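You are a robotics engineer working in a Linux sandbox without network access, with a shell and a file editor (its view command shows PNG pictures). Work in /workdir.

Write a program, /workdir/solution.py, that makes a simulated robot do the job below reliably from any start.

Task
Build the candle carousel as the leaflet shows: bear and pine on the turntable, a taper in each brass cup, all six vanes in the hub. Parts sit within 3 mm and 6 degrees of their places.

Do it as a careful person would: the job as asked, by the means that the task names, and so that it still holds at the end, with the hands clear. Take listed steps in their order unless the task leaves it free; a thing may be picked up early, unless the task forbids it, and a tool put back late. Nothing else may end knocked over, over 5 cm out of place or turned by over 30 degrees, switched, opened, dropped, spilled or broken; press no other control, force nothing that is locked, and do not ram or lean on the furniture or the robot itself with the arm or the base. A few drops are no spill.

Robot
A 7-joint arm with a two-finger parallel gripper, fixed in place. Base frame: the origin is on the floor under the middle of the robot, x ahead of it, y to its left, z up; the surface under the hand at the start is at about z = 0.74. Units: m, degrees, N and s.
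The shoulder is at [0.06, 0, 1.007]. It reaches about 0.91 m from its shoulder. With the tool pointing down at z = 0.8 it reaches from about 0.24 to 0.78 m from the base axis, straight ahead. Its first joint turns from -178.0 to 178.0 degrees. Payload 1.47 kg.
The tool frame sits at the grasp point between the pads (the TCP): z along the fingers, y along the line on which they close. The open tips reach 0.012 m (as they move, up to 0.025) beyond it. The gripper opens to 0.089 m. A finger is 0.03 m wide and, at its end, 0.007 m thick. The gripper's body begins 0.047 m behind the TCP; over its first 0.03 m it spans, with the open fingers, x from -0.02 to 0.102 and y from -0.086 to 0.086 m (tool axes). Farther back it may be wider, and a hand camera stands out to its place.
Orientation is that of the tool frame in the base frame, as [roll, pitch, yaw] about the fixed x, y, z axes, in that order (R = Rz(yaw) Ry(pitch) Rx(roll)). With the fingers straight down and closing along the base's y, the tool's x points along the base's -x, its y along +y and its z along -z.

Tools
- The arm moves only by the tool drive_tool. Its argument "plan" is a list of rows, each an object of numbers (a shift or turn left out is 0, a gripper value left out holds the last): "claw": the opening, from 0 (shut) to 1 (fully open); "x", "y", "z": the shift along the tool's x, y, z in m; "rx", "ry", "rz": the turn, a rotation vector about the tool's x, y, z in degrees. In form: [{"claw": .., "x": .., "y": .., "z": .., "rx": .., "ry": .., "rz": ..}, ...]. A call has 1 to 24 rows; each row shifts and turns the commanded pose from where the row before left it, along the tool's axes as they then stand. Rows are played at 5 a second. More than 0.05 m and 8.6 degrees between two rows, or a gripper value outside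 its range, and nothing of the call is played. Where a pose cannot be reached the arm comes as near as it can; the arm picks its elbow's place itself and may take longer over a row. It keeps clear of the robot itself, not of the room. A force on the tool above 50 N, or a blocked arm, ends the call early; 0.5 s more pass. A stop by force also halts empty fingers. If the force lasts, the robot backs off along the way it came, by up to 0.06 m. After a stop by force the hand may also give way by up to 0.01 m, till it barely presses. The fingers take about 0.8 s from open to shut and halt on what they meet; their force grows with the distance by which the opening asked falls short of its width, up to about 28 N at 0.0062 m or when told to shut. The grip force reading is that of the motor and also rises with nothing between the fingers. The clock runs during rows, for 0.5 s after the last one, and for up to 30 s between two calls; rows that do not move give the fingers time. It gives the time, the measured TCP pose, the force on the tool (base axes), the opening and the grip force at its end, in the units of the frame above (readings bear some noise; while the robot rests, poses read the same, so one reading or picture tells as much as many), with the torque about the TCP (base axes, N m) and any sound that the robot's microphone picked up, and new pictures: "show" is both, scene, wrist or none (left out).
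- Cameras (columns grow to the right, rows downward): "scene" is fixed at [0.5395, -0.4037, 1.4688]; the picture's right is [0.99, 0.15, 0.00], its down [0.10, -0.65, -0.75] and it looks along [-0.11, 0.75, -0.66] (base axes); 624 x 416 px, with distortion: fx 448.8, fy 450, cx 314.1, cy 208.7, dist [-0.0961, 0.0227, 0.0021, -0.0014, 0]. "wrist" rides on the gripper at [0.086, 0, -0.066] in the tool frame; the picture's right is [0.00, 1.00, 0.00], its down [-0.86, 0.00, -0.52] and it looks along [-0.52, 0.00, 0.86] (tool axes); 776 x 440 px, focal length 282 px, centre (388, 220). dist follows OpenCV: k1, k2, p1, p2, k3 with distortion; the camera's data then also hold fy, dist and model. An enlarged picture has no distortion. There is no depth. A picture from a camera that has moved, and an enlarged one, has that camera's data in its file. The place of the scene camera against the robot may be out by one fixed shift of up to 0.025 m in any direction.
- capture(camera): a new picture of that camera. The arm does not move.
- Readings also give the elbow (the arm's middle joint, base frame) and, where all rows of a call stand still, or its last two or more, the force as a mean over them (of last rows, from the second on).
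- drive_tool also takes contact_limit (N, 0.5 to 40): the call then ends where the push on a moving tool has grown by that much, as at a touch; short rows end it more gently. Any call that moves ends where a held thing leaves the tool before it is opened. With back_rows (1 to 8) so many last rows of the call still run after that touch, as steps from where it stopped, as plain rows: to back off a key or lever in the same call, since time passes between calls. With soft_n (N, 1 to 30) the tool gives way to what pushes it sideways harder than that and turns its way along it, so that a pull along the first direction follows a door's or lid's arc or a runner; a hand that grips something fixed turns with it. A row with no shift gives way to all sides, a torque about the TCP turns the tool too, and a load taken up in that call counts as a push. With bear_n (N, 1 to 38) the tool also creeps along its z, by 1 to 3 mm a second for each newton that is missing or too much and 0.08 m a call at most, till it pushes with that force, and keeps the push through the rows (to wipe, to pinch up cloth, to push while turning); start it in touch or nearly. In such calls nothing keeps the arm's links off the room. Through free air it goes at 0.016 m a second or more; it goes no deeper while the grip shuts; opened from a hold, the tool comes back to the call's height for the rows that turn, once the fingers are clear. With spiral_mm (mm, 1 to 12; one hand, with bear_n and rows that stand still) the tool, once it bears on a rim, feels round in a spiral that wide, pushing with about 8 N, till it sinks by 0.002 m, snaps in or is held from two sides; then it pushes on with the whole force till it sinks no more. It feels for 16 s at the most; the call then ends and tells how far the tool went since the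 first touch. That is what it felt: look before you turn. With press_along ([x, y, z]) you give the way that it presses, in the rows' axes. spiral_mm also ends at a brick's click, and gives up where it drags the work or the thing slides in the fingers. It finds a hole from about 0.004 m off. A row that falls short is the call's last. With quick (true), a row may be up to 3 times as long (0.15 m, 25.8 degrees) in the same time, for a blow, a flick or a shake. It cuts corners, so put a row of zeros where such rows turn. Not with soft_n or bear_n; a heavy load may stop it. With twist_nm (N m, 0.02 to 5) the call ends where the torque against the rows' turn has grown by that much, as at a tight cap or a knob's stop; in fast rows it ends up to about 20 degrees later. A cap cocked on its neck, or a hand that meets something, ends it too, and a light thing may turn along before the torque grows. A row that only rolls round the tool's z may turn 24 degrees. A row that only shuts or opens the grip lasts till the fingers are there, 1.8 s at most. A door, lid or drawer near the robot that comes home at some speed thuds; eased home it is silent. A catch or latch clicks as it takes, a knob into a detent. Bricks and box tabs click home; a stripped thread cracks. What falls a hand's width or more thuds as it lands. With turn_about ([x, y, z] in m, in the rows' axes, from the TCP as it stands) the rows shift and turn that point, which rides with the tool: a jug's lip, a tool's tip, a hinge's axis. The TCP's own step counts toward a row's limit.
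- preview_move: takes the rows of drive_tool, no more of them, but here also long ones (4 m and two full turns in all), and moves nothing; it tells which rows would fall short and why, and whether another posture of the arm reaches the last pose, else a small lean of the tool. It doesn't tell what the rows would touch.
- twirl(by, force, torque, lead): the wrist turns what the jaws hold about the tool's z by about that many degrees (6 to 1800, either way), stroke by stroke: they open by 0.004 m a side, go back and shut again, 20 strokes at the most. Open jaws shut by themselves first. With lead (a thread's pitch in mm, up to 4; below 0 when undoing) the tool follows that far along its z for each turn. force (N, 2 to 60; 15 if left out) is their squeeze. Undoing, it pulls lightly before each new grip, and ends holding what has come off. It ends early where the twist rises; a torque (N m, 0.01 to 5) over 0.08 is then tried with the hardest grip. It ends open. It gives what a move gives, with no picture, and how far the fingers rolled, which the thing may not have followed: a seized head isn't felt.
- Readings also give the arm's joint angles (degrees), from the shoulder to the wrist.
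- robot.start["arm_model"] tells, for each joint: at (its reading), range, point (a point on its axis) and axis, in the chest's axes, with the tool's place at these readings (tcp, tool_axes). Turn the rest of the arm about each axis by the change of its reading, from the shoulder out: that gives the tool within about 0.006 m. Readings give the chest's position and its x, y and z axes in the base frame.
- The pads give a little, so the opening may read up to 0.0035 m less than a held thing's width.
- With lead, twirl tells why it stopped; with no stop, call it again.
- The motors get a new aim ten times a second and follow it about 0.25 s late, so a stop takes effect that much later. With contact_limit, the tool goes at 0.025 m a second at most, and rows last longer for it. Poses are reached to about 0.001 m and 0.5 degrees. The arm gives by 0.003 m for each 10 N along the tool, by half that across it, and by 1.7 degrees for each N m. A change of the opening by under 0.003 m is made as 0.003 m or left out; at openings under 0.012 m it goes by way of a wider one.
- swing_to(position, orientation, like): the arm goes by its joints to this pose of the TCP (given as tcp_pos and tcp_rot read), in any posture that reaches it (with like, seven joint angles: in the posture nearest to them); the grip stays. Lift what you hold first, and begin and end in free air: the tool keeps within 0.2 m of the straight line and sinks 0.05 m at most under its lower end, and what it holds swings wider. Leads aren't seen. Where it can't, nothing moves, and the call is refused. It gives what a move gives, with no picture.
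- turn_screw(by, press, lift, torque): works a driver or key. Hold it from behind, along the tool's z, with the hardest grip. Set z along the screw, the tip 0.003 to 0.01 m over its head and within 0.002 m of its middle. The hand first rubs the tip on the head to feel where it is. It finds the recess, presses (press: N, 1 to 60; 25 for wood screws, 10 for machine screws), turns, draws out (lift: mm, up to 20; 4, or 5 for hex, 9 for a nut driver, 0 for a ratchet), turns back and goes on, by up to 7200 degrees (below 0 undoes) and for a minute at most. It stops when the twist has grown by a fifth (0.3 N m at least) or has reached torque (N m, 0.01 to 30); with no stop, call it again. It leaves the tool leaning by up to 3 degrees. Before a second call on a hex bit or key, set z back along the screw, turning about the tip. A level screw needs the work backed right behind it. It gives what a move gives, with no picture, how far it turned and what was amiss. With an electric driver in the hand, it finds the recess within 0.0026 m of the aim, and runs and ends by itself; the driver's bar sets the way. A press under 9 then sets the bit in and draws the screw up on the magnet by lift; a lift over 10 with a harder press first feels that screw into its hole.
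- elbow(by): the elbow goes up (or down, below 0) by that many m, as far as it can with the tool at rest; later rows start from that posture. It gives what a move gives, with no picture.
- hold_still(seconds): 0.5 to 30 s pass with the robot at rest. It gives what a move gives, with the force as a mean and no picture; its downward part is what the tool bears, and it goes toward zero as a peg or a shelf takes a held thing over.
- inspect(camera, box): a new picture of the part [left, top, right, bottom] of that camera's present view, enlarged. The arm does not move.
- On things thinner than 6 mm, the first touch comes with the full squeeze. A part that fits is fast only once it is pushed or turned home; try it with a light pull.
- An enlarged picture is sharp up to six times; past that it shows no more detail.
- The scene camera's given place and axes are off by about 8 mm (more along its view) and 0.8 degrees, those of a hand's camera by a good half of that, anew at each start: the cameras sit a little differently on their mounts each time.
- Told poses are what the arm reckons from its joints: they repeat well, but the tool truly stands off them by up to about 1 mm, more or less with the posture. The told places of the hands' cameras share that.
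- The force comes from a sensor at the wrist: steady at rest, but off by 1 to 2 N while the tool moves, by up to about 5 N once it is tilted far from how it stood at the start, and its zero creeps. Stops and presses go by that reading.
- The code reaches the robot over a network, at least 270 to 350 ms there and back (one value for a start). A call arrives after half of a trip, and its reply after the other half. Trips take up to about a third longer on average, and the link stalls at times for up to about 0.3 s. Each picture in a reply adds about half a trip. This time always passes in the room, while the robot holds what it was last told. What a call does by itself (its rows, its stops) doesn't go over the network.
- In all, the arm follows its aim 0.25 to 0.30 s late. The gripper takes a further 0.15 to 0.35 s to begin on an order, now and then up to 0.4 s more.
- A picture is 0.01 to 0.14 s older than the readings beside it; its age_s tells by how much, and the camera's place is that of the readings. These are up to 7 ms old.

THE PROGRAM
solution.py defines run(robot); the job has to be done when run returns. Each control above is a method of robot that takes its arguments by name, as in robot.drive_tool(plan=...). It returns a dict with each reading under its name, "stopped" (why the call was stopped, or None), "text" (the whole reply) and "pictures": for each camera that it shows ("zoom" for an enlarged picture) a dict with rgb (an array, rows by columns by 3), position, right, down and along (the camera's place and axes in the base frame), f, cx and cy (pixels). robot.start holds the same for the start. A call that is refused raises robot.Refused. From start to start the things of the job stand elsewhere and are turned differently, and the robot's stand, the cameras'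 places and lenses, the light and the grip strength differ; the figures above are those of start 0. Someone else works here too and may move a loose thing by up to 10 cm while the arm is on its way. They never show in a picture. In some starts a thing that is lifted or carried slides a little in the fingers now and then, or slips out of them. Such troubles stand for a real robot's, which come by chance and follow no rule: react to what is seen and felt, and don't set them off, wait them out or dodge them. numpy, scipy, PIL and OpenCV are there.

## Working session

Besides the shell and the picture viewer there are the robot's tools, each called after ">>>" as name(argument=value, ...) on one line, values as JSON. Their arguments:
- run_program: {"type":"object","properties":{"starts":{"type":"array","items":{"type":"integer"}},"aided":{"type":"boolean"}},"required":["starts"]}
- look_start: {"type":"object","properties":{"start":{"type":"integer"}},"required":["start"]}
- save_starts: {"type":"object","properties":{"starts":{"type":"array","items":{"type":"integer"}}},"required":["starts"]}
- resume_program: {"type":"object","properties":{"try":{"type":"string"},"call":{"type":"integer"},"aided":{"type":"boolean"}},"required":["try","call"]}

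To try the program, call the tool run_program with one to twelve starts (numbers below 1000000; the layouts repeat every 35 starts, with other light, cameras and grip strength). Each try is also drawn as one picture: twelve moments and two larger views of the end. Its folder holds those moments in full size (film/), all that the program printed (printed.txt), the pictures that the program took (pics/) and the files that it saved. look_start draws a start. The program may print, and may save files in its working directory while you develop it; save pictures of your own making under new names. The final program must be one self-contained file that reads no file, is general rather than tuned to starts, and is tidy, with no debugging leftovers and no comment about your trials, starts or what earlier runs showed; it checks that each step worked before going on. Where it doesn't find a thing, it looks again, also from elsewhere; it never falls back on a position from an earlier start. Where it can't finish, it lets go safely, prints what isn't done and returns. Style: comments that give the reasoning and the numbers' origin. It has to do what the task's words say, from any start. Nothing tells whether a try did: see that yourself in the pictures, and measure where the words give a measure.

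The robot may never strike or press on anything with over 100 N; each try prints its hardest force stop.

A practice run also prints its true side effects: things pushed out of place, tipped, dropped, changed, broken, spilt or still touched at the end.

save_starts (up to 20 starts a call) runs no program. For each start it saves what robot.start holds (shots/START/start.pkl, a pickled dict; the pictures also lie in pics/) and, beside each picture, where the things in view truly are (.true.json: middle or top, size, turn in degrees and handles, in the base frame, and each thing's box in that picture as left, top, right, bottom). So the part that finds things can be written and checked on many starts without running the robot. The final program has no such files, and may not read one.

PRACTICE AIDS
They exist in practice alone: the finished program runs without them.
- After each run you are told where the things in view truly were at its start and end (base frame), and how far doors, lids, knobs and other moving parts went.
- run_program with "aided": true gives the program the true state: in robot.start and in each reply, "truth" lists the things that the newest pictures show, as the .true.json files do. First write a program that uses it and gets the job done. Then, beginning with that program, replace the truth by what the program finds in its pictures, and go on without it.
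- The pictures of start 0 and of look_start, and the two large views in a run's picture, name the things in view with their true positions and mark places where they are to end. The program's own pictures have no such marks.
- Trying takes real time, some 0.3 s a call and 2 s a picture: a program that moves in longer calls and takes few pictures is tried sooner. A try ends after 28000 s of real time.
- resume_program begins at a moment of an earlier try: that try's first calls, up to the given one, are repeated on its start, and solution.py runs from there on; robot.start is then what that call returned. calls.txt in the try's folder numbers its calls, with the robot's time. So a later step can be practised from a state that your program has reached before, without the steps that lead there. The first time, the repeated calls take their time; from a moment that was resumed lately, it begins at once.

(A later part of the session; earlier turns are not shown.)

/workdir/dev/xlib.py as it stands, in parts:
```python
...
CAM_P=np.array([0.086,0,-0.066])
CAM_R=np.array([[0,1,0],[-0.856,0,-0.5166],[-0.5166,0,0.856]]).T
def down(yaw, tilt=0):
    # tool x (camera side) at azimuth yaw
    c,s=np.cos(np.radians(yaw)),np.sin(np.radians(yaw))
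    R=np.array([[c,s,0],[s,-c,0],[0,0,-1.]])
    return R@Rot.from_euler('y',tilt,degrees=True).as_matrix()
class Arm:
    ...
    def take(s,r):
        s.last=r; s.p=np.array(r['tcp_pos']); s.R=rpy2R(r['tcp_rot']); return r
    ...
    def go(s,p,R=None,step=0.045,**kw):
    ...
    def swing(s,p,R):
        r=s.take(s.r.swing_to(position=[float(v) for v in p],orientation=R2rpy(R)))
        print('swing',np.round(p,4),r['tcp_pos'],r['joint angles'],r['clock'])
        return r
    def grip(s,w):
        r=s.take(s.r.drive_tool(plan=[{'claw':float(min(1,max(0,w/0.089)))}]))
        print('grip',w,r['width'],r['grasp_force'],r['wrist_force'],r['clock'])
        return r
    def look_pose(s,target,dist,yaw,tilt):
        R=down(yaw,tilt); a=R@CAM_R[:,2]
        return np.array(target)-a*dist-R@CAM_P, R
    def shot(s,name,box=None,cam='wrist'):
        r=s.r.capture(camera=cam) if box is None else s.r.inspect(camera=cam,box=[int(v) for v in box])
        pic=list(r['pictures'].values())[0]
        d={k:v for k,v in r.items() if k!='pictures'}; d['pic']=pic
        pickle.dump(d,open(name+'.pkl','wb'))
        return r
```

View /workdir/dev/v.jpg

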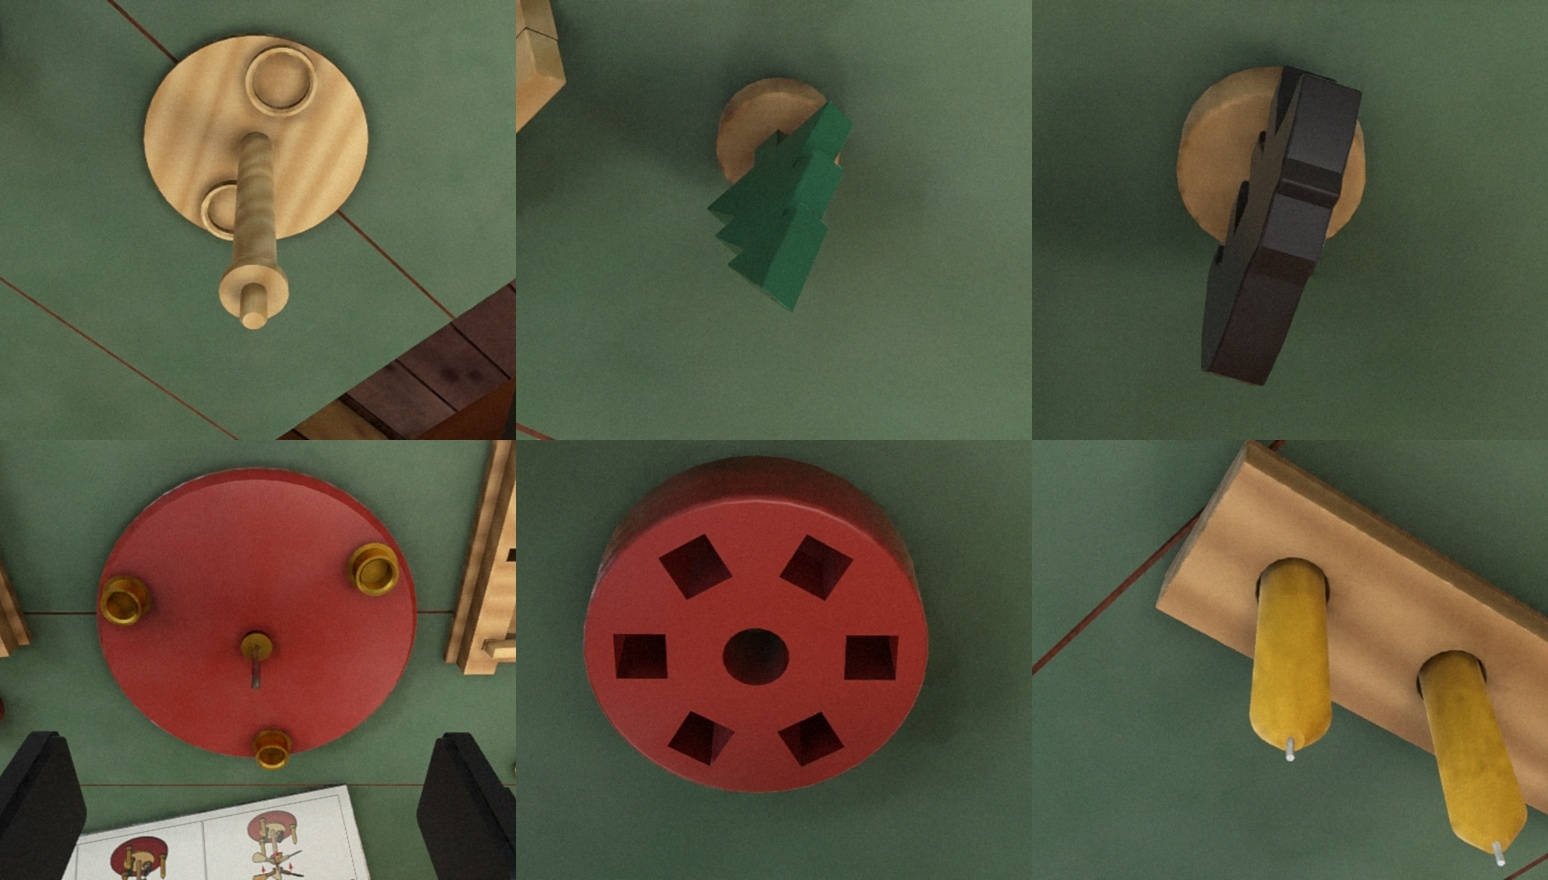

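View /workdir/runs/004_start0/film.png

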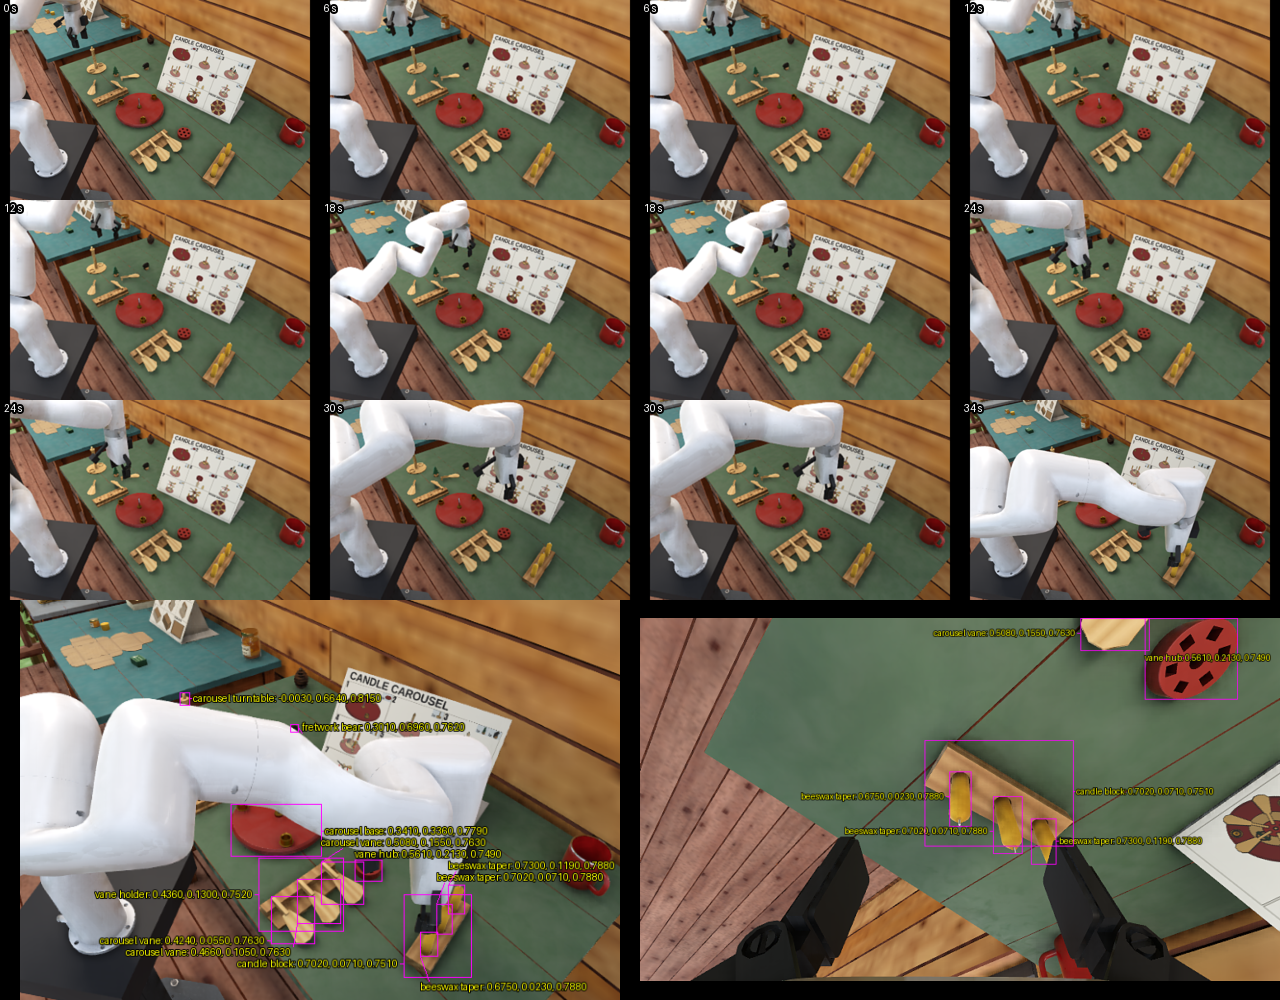

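```bash
cd /workdir && cat > dev/e2.py <<'EOF'
def aim(a,name,pt,half):
    # zoom on a world point
    P=a.p+a.R@CAM_P; Rc=a.R@CAM_R
    q=Rc.T@(np.array(pt)-P); u=388+282*q[0]/q[2]; v=220+282*q[1]/q[2]; h=282*half/q[2]
    return a.shot(name,[max(0,u-h*1.76),max(0,v-h),min(776,u+h*1.76),min(440,v+h)])
def run(robot):
    a=Arm(robot)
    # leaflet
    for i,b in enumerate([[330,85,430,150],[410,100,510,180],[310,120,420,200],[380,150,490,250],[400,190,470,250],[355,170,410,225]]):
        a.shot('leaf%d'%i,b,'scene')
    a.go([0.36,0.33,1.03],down(-135))
    R=down(-135,30)
    a.go([0.42,0.38,1.0],R)
    r=a.shot('leafw')
    print(r.get('truth'))
    for i,b in enumerate([[130,0,390,147],[390,0,650,147],[130,110,390,257],[390,110,650,257],[260,220,520,367]]):
        a.shot('leafw%d'%i,b)
    a.go([0.36,0.33,1.03],down(-135))
    for nm,c in (('vh',[0.466,0.105,0.763]),('vl',[0.229,0.596,0.747])):
        for k,(yaw,tilt) in enumerate([(140,-31),(140,10),(230,15),(50,15)] if nm=='vh' else [(212,-31),(212,10),(122,15),(302,15)]):
            p,R=a.look_pose(c,0.2,yaw,tilt)
            a.swing(np.array([p[0],p[1],1.0]),R)
            a.go(p,R)
            aim(a,nm+str(k),c,0.05)
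            a.go([p[0],p[1],1.0],R)
EOF
cat dev/xlib.py dev/e2.py > solution.py
```

```text
(no output)
```

>>> run_program(starts=[0], aided=true)

```text
start 0: the program ran to its end; ended at 70 s after 47 calls; force stops 0; side effects: none; picture: runs/005_start0/film.png
truly, at the start (base frame, m): carousel base middle [0.341, 0.336, 0.779], turned -38.0 degrees; carousel turntable middle [-0.003, 0.664, 0.815], turned 71.0 degrees; fretwork bear middle [0.301, 0.696, 0.762], turned -132.0 degrees; fretwork pine middle [0.142, 0.605, 0.774], turned 31.0 degrees; beeswax taper middle [0.675, 0.023, 0.788], turned -30.0 degrees; beeswax taper middle [0.702, 0.071, 0.788], turned -30.0 degrees; beeswax taper middle [0.73, 0.119, 0.788], turned -30.0 degrees; vane hub middle [0.561, 0.213, 0.749], turned 51.0 degrees; carousel vane middle [0.05, 0.469, 0.747], turned -83.0 degrees; carousel vane middle [0.229, 0.596, 0.747], turned 32.0 degrees; carousel vane middle [0.188, 0.49, 0.763], turned 136.0 degrees; carousel vane middle [0.424, 0.055, 0.763], turned -40.0 degrees; carousel vane middle [0.466, 0.105, 0.763], turned -40.0 degrees; carousel vane middle [0.508, 0.155, 0.763], turned -40.0 degrees; vane holder middle [0.17, 0.416, 0.752], turned 136.0 degrees
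truly, at the end (base frame, m): carousel base middle [0.341, 0.336, 0.779], turned -38.0 degrees; carousel turntable middle [-0.003, 0.664, 0.815], turned 71.0 degrees; fretwork bear middle [0.301, 0.696, 0.762], turned -132.0 degrees; fretwork pine middle [0.142, 0.605, 0.774], turned 31.0 degrees; beeswax taper middle [0.675, 0.023, 0.788], turned -30.0 degrees; beeswax taper middle [0.702, 0.071, 0.788], turned -30.0 degrees; beeswax taper middle [0.73, 0.119, 0.788], turned -30.0 degrees; vane hub middle [0.561, 0.213, 0.749], turned 51.0 degrees; carousel vane middle [0.05, 0.469, 0.747], turned -83.0 degrees; carousel vane middle [0.229, 0.596, 0.747], turned 32.0 degrees; carousel vane middle [0.188, 0.49, 0.763], turned 136.0 degrees; carousel vane middle [0.424, 0.055, 0.763], turned -40.0 degrees; carousel vane middle [0.466, 0.105, 0.763], turned -40.0 degrees; carousel vane middle [0.508, 0.155, 0.763], turned -40.0 degrees; vane holder middle [0.17, 0.416, 0.752], turned 136.0 degrees
.1494 1.    ] err mm 0.70 deg 0.40 t 18.3 F [-0.9, 0.5, -0.5] [62.2, -25.7, -20.2, 139.2, -43.3, 67.6, -78.5]
swing [0.4669 0.1042 1.    ] [0.4669, 0.104, 1.0006] [20.4, -5.7, -9.7, 116.8, 7.0, 75.3, -131.6] 20.4
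go [0.4669 0.1042 0.8696] err mm 0.67 deg 0.33 t 21.8 F [0.1, -0.2, 0.4] [20.2, 2.8, -9.3, 129.9, 10.2, 54.1, -135.4]
go [0.4669 0.1042 1.    ] err mm 1.13 deg 0.22 t 23.7 F [0.2, -0.3, 0.1] [19.5, -5.7, -8.9, 117.0, 7.0, 75.1, -131.7]
swing [0.4727 0.113  1.    ] [0.4725, 0.1125, 1.0003] [17.5, 1.1, 1.9, 108.7, -7.5, 83.1, 151.0] 30.2
go [0.4727 0.113  0.8691] err mm 0.79 deg 0.45 t 31.6 F [-0.3, -0.8, 0.3] [17.3, 9.2, 1.8, 121.3, -9.2, 63.1, 154.1]
go [0.4727 0.113  1.    ] err mm 0.87 deg 0.39 t 33.5 F [-0.1, 0.0, -0.3] [17.4, 1.1, 2.1, 108.7, -7.6, 83.2, 151.7]
swing [0.4593 0.097  1.    ] [0.4591, 0.0976, 0.9992] [103.3, -78.3, -58.6, 130.4, -62.8, 90.3, 10.3] 37.3
go [0.4593 0.097  0.8691] err mm 0.71 deg 0.43 t 38.7 F [0.2, 0.2, -0.2] [98.7, -85.3, -76.6, 141.6, -79.3, 79.8, 11.8]
go [0.4593 0.097  1.    ] err mm 1.07 deg 0.29 t 40.6 F [0.1, 0.2, -0.1] [103.3, -78.3, -58.4, 130.3, -62.8, 90.4, 10.6]
swing [0.1705 0.5594 1.    ] [0.17, 0.5601, 1.0004] [143.1, 11.4, -60.3, 112.5, -20.7, 44.6, -114.3] 44.1
go [0.1705 0.5594 0.8283] err mm 0.64 deg 0.50 t 46.0 F [-0.2, 1.0, -0.5] [122.1, 27.2, -40.5, 122.2, -24.3, 19.3, -102.5]
go [0.1705 0.5594 1.    ] err mm 0.63 deg 0.17 t 48.0 F [0.1, 0.8, -0.5] [123.5, 7.4, -38.9, 112.4, -28.1, 46.2, -109.7]
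swing [0.23   0.5966 1.    ] [0.2305, 0.5968, 0.9998] [72.1, 41.1, -1.4, 51.9, 7.4, 94.9, -140.7] 50.4
go [0.23   0.5966 0.8536] err mm 0.54 deg 0.36 t 52.1 F [-0.1, -0.2, 0.0] [73.0, 42.2, -1.8, 74.1, 7.8, 71.6, -143.6]
go [0.23   0.5966 1.    ] err mm 0.40 deg 0.22 t 54.2 F [0.4, -0.4, 0.0] [71.2, 40.9, 0.6, 52.2, 6.1, 94.7, -140.0]
swing [0.2346 0.5871 1.    ] [0.2347, 0.587, 1.0001] [76.6, 19.9, -8.7, 88.9, 16.8, 63.2, -59.9] 56.8
go [0.2346 0.5871 0.8531] err mm 0.61 deg 0.16 t 58.6 F [0.4, -0.2, 0.1] [76.6, 28.5, -7.3, 100.9, 22.3, 43.6, -67.0]
go [0.2346 0.5871 1.    ] err mm 0.77 deg 0.19 t 60.6 F [0.2, -0.3, -0.2] [78.5, 20.1, -10.9, 88.9, 17.6, 63.5, -60.5]
swing [0.2234 0.6049 1.    ] [0.2233, 0.605, 0.9997] [90.1, 52.8, -32.4, 36.1, 13.5, 104.4, 127.6] 65.3
go [0.2234 0.6049 0.8531] err mm 1.03 deg 0.32 t 67.1 F [-0.6, 0.1, -0.4] [94.4, 50.2, -26.9, 65.2, 9.5, 78.7, 130.0]
go [0.2234 0.6049 1.    ] err mm 1.12 deg 0.32 t 69.2 F [-0.3, 0.2, -0.9] [87.6, 52.7, -25.8, 34.6, 8.6, 104.9, 128.8]
```

```bash
cd /workdir && cat > dev/show.py <<'EOF'
import sys,pickle,cv2,numpy as np
def load(p):
    if p.endswith('.pkl'): return pickle.load(open(p,'rb'))['pic']['rgb'][:,:,::-1]
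    return cv2.imread(p)
def mont(ims,cols=2,out='/workdir/dev/v.jpg',sc=1.0):
    H=max(i.shape[0] for i in ims);W=max(i.shape[1] for i in ims)
    ims=[cv2.copyMakeBorder(np.ascontiguousarray(i),0,H-i.shape[0],0,W-i.shape[1],cv2.BORDER_CONSTANT) for i in ims]
    while len(ims)%cols: ims.append(np.zeros_like(ims[0]))
    m=np.vstack([np.hstack(ims[k:k+cols]) for k in range(0,len(ims),cols)])
    if sc!=1: m=cv2.resize(m,None,fx=sc,fy=sc,interpolation=cv2.INTER_AREA)
    cv2.imwrite(out,m,[cv2.IMWRITE_JPEG_QUALITY,92])
if __name__=='__main__':
    mont([load(p) for p in sys.argv[3:]],int(sys.argv[2]),sys.argv[1])
EOF
R=runs/005_start0; python3 dev/show.py dev/v.jpg 2 $R/leafw.pkl $R/leafw{0,1,2,3,4}.pkl;  python3 dev/show.py dev/v2.jpg 2 $R/vh?.pkl $R/vl?.pkl
```

```text
(no output)
```

View /workdir/dev/v.jpg

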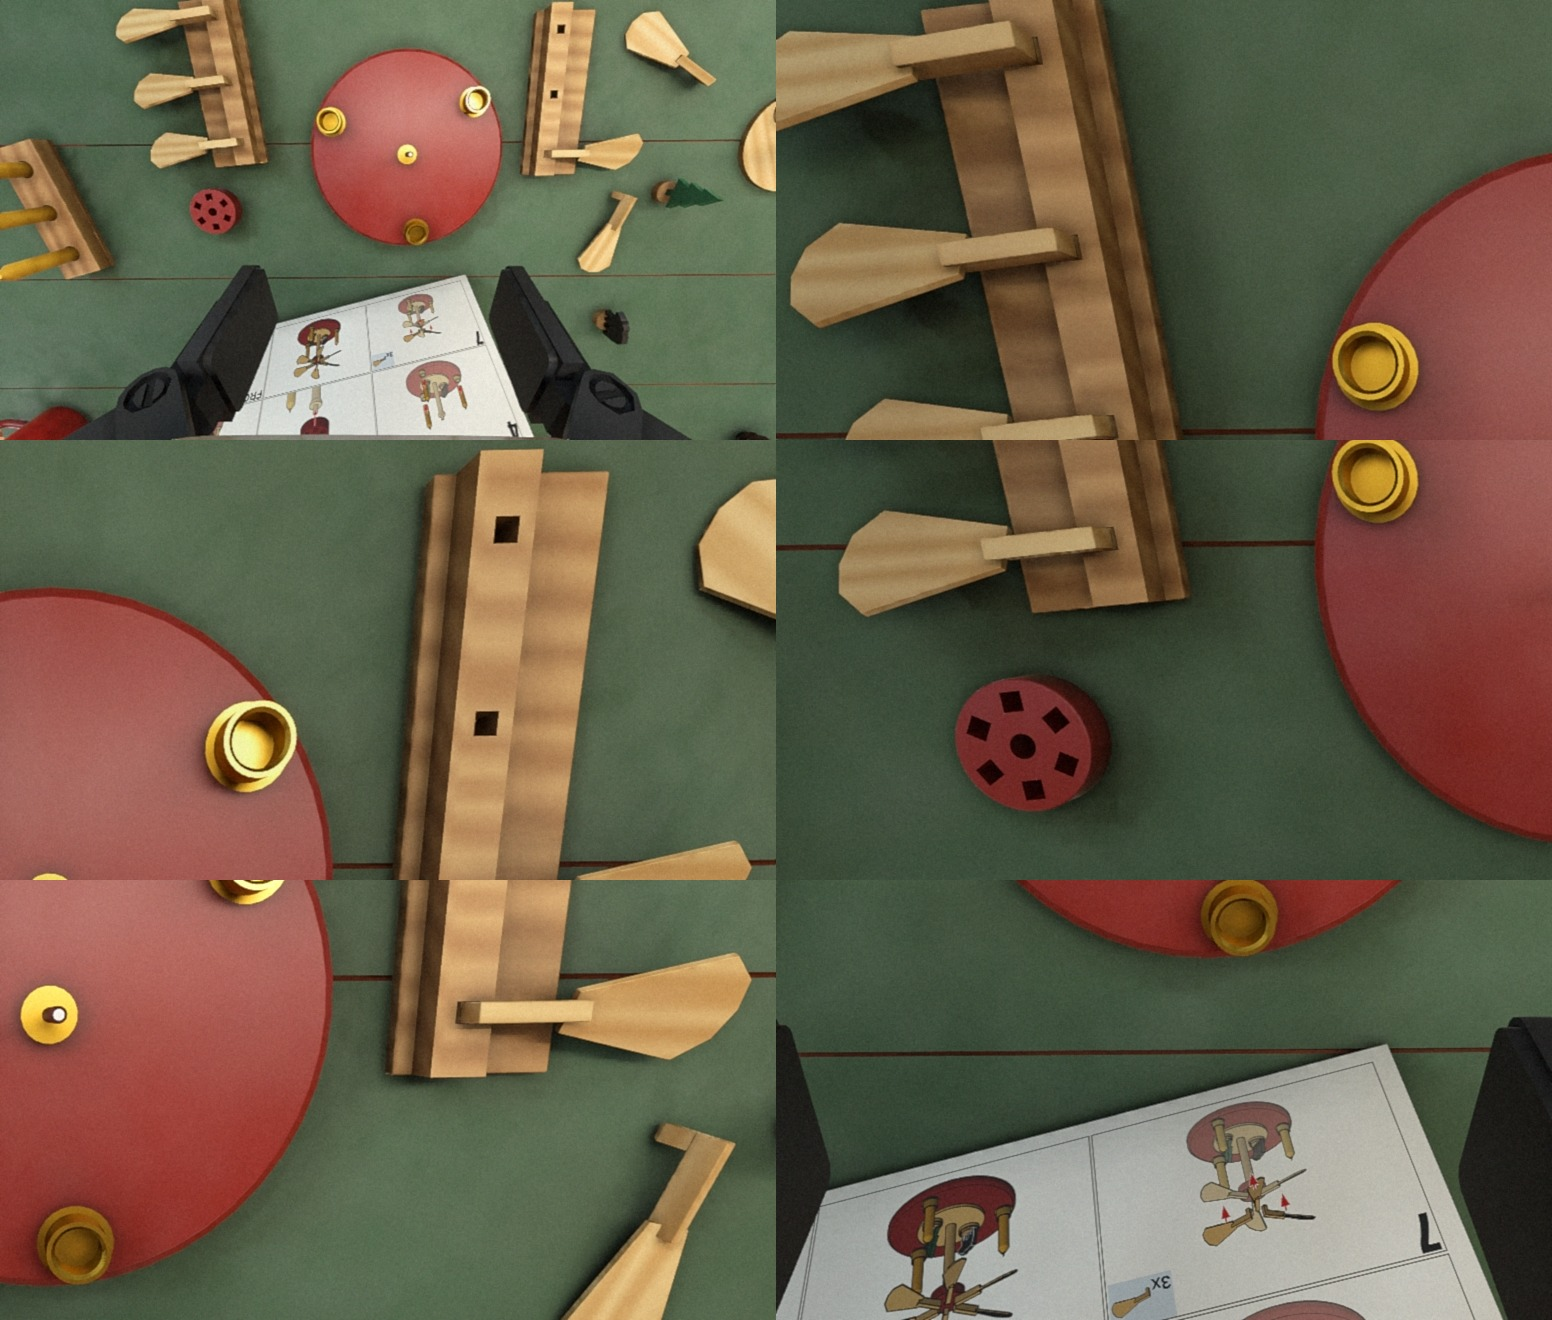

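View /workdir/dev/v2.jpg

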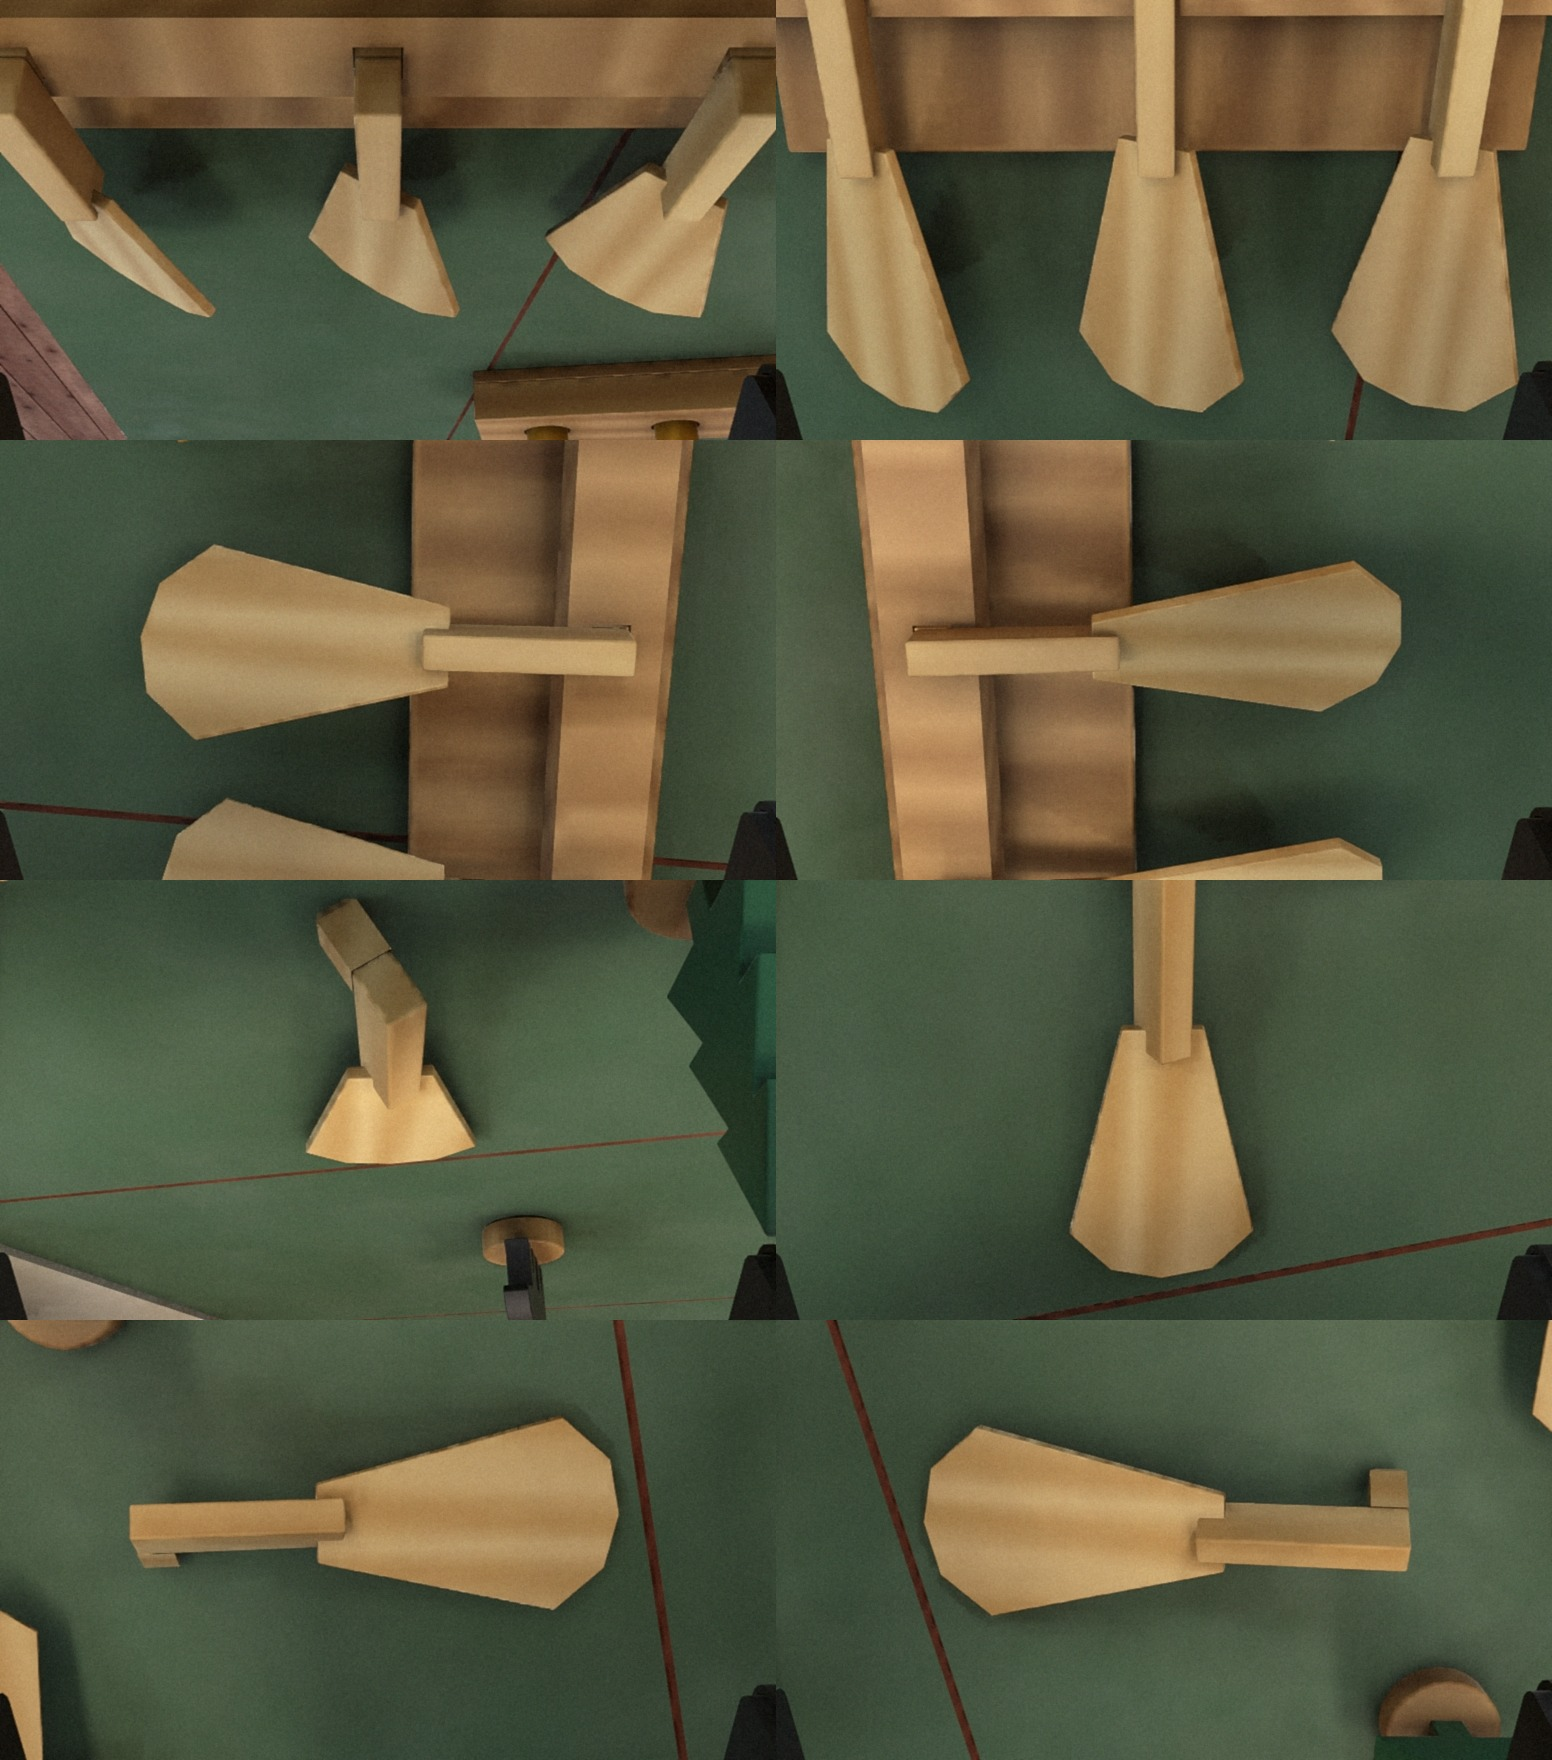

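```bash
cd /workdir && R=runs/005_start0; python3 dev/show.py dev/v.jpg 3 $R/leaf{0,1,2,3,4,5}.pkl; grep -E "^(go|swing|stopped|\[)" $R/printed.txt | head -8 | cut -c1-3000
```

```text
go [0.36 0.33 1.03] err mm 0.36 deg 0.30 t 5.3 F [0.4, 0.3, -0.5] [71.0, -6.7, -22.2, 113.4, -2.5, 73.1, -175.5]
go [0.42 0.38 1.  ] err mm 30.21 deg 11.71 t 7.8 F [-0.6, -0.2, 0.5] [175.3, -47.8, -96.5, 79.5, -38.2, 108.2, -149.8]
[{'name': 'carousel base', 'centre': [0.341, 0.336, 0.779], 'size': [0.23, 0.23, 0.078], 'yaw': -38.0, 'tilt': 0, 'foot_top_z': [0.74, 0.818]}, {'name': 'carousel turntable', 'centre': [-0.003, 0.664, 0.815], 'size': [0.12, 0.12, 0.151], 'yaw': 71.0, 'tilt': 0, 'foot_top_z': [0.74, 0.891]}, {'name': 'fretwork bear', 'centre': [0.301, 0.696, 0.762], 'size': [0.046, 0.028, 0.044], 'yaw': -132.0, 'tilt': 0, 'foot_top_z': [0.74, 0.784]}, {'name': 'fretwork pine', 'centre': [0.142, 0.605, 0.774], 'size': [0.038, 0.028, 0.068], 'yaw': 31.0, 'tilt': 0, 'foot_top_z': [0.74, 0.808]}, {'name': 'beeswax taper', 'centre': [0.675, 0.023, 0.788], 'size': [0.018, 0.018, 0.085], 'yaw': -30.0, 'tilt': 0, 'foot_top_z': [0.746, 0.831]}, {'name': 'beeswax taper', 'centre': [0.702, 0.071, 0.788], 'size': [0.018, 0.018, 0.085], 'yaw': -30.0, 'tilt': 0, 'foot_top_z': [0.746, 0.831]}, {'name': 'beeswax taper', 'centre': [0.73, 0.119, 0.788], 'size': [0.018, 0.018, 0.085], 'yaw': -30.0, 'tilt': 0, 'foot_top_z': [0.746, 0.831]}, {'name': 'vane hub', 'centre': [0.561, 0.213, 0.749], 'size': [0.056, 0.057, 0.018], 'yaw': 51.0, 'tilt': 0, 'foot_top_z': [0.74, 0.758]}, {'name': 'carousel vane', 'centre': [0.05, 0.469, 0.747], 'size': [0.111, 0.041, 0.032], 'yaw': -83.0, 'tilt': 33, 'foot_top_z': [0.715, 0.78]}, {'name': 'carousel vane', 'centre': [0.229, 0.596, 0.747], 'size': [0.111, 0.041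, 0.032], 'yaw': 32.0, 'tilt': 33, 'foot_top_z': [0.715, 0.78]}, {'name': 'carousel vane', 'centre': [0.188, 0.49, 0.763], 'size': [0.111, 0.041, 0.032], 'yaw': 136.0, 'tilt': 5, 'foot_top_z': [0.742, 0.784]}, {'name': 'carousel vane', 'centre': [0.424, 0.055, 0.763], 'size': [0.111, 0.041, 0.032], 'yaw': -40.0, 'tilt': 5, 'foot_top_z': [0.742, 0.784]}, {'name': 'carousel vane', 'centre': [0.466, 0.105, 0.763], 'size': [0.111, 0.041, 0.032], 'yaw': -40.0, 'tilt': 5, 'foot_top_z': [0.742, 0.784]}, {'name': 'carousel vane', 'centre': [0.508, 0.155, 0.763], 'size': [0.111, 0.041, 0.032], 'yaw': -40.0, 'tilt': 5, 'foot_top_z': [0.742, 0.784]}, {'name': 'carousel leaflet', 'centre': [0.627, 0.488, 0.873], 'size': [0.42, 0.193, 0.265], 'yaw': -29.0, 'tilt': 0, 'foot_top_z': [0.74, 1.005]}, {'name': 'vane holder', 'centre': [0.436, 0.13, 0.752], 'size': [0.065, 0.18, 0.024], 'yaw': -40.0, 'tilt': 0, 'foot_top_z': [0.74, 0.764]}]
go [0.36 0.33 1.03] err mm 1.82 deg 0.44 t 11.9 F [0.0, -0.1, 0.2] [142.3, -44.0, -69.9, 110.8, -41.0, 88.0, -143.9]
swing [0.4131 0.1494 1.    ] [0.413, 0.149, 0.9997] [63.1, -25.5, -20.8, 139.0, -43.4, 68.3, -78.1] 14.4
go [0.4131 0.1494 0.8443] err mm 0.16 deg 0.20 t 16.2 F [-0.9, 0.4, -0.5] [58.7, -7.1, -24.1, 150.1, -54.8, 41.3, -61.4]
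go [0.4131 0.1494 1.    ] err mm 0.70 deg 0.40 t 18.3 F [-0.9, 0.5, -0.5] [62.2, -25.7, -20.2, 139.2, -43.3, 67.6, -78.5]
swing [0.4669 0.1042 1.    ] [0.4669, 0.104, 1.0006] [20.4, -5.7, -9.7, 116.8, 7.0, 75.3, -131.6] 20.4
```

View /workdir/dev/v.jpg

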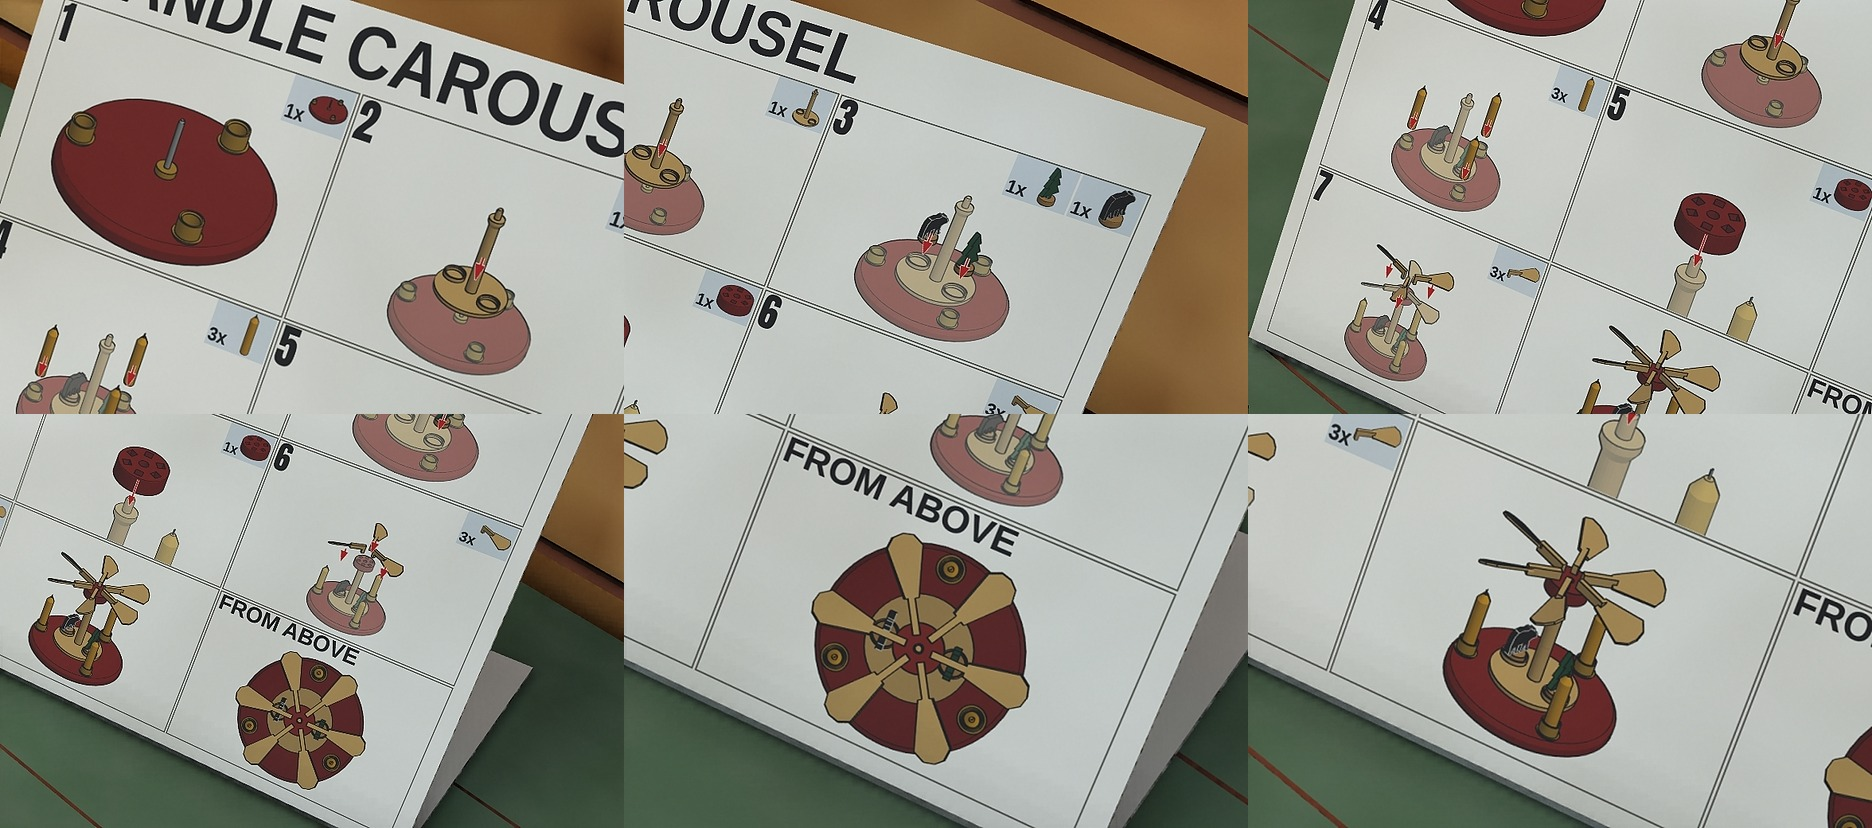

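```bash
cd /workdir && cat > dev/e3.py <<'EOF'
def aim(a,name,pt,half):
    P=a.p+a.R@CAM_P; Rc=a.R@CAM_R
    q=Rc.T@(np.array(pt)-P); u=388+282*q[0]/q[2]; v=220+282*q[1]/q[2]; h=282*half/q[2]
    return a.shot(name,[max(0,u-h*1.76),max(0,v-h),min(776,u+h*1.76),min(440,v+h)])
def saim(a,name,pt,half):
    c=a.r.start['pictures']['scene']; q=np.array([c['right'],c['down'],c['along']])@(np.array(pt)-c['position'])
    u=c['cx']+c['f']*q[0]/q[2]; v=c['cy']+c['f']*q[1]/q[2]; h=c['f']*half/q[2]
    return a.shot(name,[max(0,u-h*1.5),max(0,v-h),min(624,u+h*1.5),min(416,v+h)],'scene')
def run(robot):
    a=Arm(robot)
    def raw(plan,**k):
        r=a.take(robot.drive_tool(plan=plan,**k)); print(plan[0],len(plan),r['clock'],r['tcp_pos'],r['tcp_rot'],r['wrist_force'],r['width'],r['grasp_force'],r['joint angles'])
    a.go([0.36,0.33,1.03],down(150))
    raw([{'x':0}]); raw([{'x':0}]); raw([{'x':0}]*4)
    for i in range(4): raw([{'x':0.0003}])
    for i in range(4): raw([{'x':-0.0003}])
    for i in range(2): raw([{'y':0.001}])
    for i in range(2): raw([{'z':0.001}])
    for i in range(2): raw([{'z':-0.001}])
    for i in range(3): raw([{'rz':0.3}])
    for i in range(2): raw([{'rx':0.3}])
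    raw([{'z':0.03}]); raw([{'x':0}]); raw([{'z':-0.03}]); raw([{'x':0}])
    print(robot.preview_move(plan=[{'x':-0.6}]))
    # leaflet
    ly=np.array([0.485,0.875,0]); lx=np.array([0.875,-0.485,0]); c=np.array([0.627,0.488,0.74])
    def L(u,v): return c+lx*u+ly*(-0.0965+v*0.44)+np.array([0,0,v*0.9])
    p,R=a.look_pose(L(0,0.13),0.3,-119,-25)
    a.swing(p+[0,0,0.05],R); a.go(p,R)
    a.shot('lf')
    for i,(u,v) in enumerate([(0.135,0.2),(-0.135,0.125),(0,0.05),(0.135,0.05),(0.135,0.125),(-0.135,0.05)]):
        aim(a,'lf%d'%i,L(u,v),0.04)
    # gripper
    P=np.array([0.5,0.0,1.0]); 
    c=a.r.start['pictures']['scene']['position']; d=(c-P)/np.linalg.norm(c-P)
    for i,(yaw,tilt,w) in enumerate([(90,-40,0.089),(90,-40,0.012),(0,0,0.012)]):
        R=down(yaw,tilt)
        if i==2: R=R@Rot.from_euler('x',-40,degrees=True).as_matrix()
        a.swing(P,R); a.grip(w)
        saim(a,'g%d'%i,P-R[:,2]*0.07,0.12)
        a.shot('gw%d'%i)
EOF
cat dev/xlib.py dev/e3.py > solution.py
```

```text
(no output)
```

>>> run_program(starts=[0])

```text
start 0: the program ran to its end; ended at 56 s after 49 calls; force stops 0; side effects: none; picture: runs/006_start0/film.png
truly, at the start (base frame, m): carousel base middle [0.341, 0.336, 0.779], turned -38.0 degrees; carousel turntable middle [-0.003, 0.664, 0.815], turned 71.0 degrees; fretwork bear middle [0.301, 0.696, 0.762], turned -132.0 degrees; fretwork pine middle [0.142, 0.605, 0.774], turned 31.0 degrees; beeswax taper middle [0.675, 0.023, 0.788], turned -30.0 degrees; beeswax taper middle [0.702, 0.071, 0.788], turned -30.0 degrees; beeswax taper middle [0.73, 0.119, 0.788], turned -30.0 degrees; vane hub middle [0.561, 0.213, 0.749], turned 51.0 degrees; carousel vane middle [0.05, 0.469, 0.747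], turned -83.0 degrees; carousel vane middle [0.229, 0.596, 0.747], turned 32.0 degrees; carousel vane middle [0.188, 0.49, 0.763], turned 136.0 degrees; carousel vane middle [0.424, 0.055, 0.763], turned -40.0 degrees; carousel vane middle [0.466, 0.105, 0.763], turned -40.0 degrees; carousel vane middle [0.508, 0.155, 0.763], turned -40.0 degrees; vane holder middle [0.17, 0.416, 0.752], turned 136.0 degrees
truly, at the end (base frame, m): carousel base middle [0.341, 0.336, 0.779], turned -38.0 degrees; carousel turntable middle [-0.003, 0.664, 0.815], turned 71.0 degrees; fretwork bear middle [0.301, 0.696, 0.762], turned -132.0 degrees; fretwork pine middle [0.142, 0.605, 0.774], turned 31.0 degrees; beeswax taper middle [0.675, 0.023, 0.788], turned -30.0 degrees; beeswax taper middle [0.702, 0.071, 0.788], turned -30.0 degrees; beeswax taper middle [0.73, 0.119, 0.788], turned -30.0 degrees; vane hub middle [0.561, 0.213, 0.749], turned 51.0 degrees; carousel vane middle [0.05, 0.469, 0.747], turned -83.0 degrees; carousel vane middle [0.229, 0.596, 0.747], turned 32.0 degrees; carousel vane middle [0.188, 0.49, 0.763], turned 136.0 degrees; carousel vane middle [0.424, 0.055, 0.763], turned -40.0 degrees; carousel vane middle [0.466, 0.105, 0.763], turned -40.0 degrees; carousel vane middle [0.508, 0.155, 0.763], turned -40.0 degrees; vane holder middle [0.436, 0.13, 0.752], turned -40.0 degrees; candle block middle [0.702, 0.071, 0.751], turned 60.0 degrees
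00.6]
{'z': -0.001} 1 19.9 [0.3607, 0.3323, 1.0292] [179.8, 0.1, 150.2] [-0.2, -0.1, -0.1] 0.0888 0.0 [67.3, -6.4, -18.4, 113.4, -2.2, 72.5, -100.6]
{'z': -0.001} 1 20.9 [0.3606, 0.3323, 1.0301] [179.8, 0.1, 150.2] [-0.1, -0.1, 0.0] 0.0888 0.1 [67.3, -6.4, -18.4, 113.3, -2.2, 72.6, -100.6]
{'rz': 0.3} 1 21.9 [0.3606, 0.3324, 1.0302] [179.8, 0.1, 149.7] [-0.2, -0.2, 0.1] 0.0888 0.0 [67.2, -6.4, -18.3, 113.3, -2.1, 72.6, -100.1]
{'rz': 0.3} 1 23.0 [0.3606, 0.3323, 1.0302] [179.8, 0.1, 149.7] [-0.1, -0.2, 0.1] 0.0888 0.1 [67.2, -6.4, -18.3, 113.3, -2.1, 72.6, -100.1]
{'rz': 0.3} 1 24.1 [0.3606, 0.3323, 1.0302] [179.8, 0.1, 149.2] [0.0, -0.2, 0.1] 0.0888 0.0 [67.2, -6.4, -18.3, 113.3, -2.1, 72.6, -99.6]
{'rx': 0.3} 1 25.1 [0.3608, 0.3325, 1.03] [-179.5, 0.0, 149.2] [0.0, 0.1, -0.1] 0.0888 0.1 [67.2, -5.8, -18.3, 112.5, -2.0, 73.5, -99.7]
{'rx': 0.3} 1 26.1 [0.3607, 0.3325, 1.0302] [-179.5, 0.0, 149.2] [-0.2, -0.1, 0.0] 0.0888 0.0 [67.2, -5.8, -18.3, 112.5, -2.0, 73.5, -99.7]
{'z': 0.03} 1 27.1 [0.3613, 0.3316, 1.0] [-179.4, 0.0, 149.2] [0.0, -0.1, 0.0] 0.0888 0.1 [66.7, -5.1, -18.2, 116.7, -1.8, 68.7, -100.0]
{'x': 0} 1 28.2 [0.3612, 0.3315, 1.0002] [-179.5, 0.0, 149.2] [-0.1, -0.1, -0.1] 0.0888 0.0 [66.7, -5.2, -18.2, 116.8, -1.8, 68.6, -100.0]
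{'z': -0.03} 1 29.2 [0.361, 0.3314, 1.0301] [-179.6, 0.0, 149.2] [-0.1, -0.1, 0.1] 0.0888 0.0 [66.4, -5.9, -17.7, 112.7, -2.0, 73.4, -99.8]
{'x': 0} 1 30.2 [0.361, 0.3314, 1.0298] [-179.5, 0.0, 149.2] [-0.1, 0.1, 0.0] 0.0888 0.0 [66.4, -5.9, -17.7, 112.6, -1.9, 73.5, -99.9]
{'stopped': None, 'text': 'would fall short: row 1 (row 1: the arm is stretched; short by 0.189 m and 0.0 degrees; no clear posture reaches the last pose from here)', 'would fall short': 'row 1 (row 1: the arm is stretched; short by 0.189 m and 0.0 degrees; no clear posture reaches the last pose from here)', 'pictures': {}}
swing [0.5385 0.3284 1.0508] [0.5389, 0.3285, 1.051] [48.0, 3.8, -17.9, 106.7, 18.2, 49.1, 140.0] 36.3
go [0.5385 0.3284 1.0008] err mm 0.47 deg 0.10 t 37.5 F [0.4, 0.3, -0.2] [47.6, 5.8, -17.0, 112.5, 21.2, 41.9, 136.6]
swing [0.5 0.  1. ] [0.5, 0.0005, 0.9998] [34.6, 0.7, -15.8, 116.1, -37.7, 80.7, -58.9] 45.5
grip 0.089 0.0888 0.0 [-1.6, -0.2, -0.1] 46.6
swing [0.5 0.  1. ] [0.5, 0.0006, 0.9998] [34.6, 0.7, -15.8, 116.1, -37.7, 80.7, -58.8] 48.5
grip 0.012 0.0115 0.1 [-1.5, -0.2, -0.1] 50.5
swing [0.5 0.  1. ] [0.5001, 0.0003, 1.0] [33.6, 0.7, -14.8, 116.1, -37.9, 80.8, 30.9] 54.2
grip 0.012 0.0115 0.0 [-1.5, -0.1, -0.1] 55.2
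```

>>> save_starts(starts=[35,70,40])

```text
shots/35: start.pkl, pics/000_scene.true.json, pics/000_wrist.true.json
shots/70: start.pkl, pics/000_scene.true.json, pics/000_wrist.true.json
shots/40: start.pkl, pics/000_scene.true.json, pics/000_wrist.true.json
```

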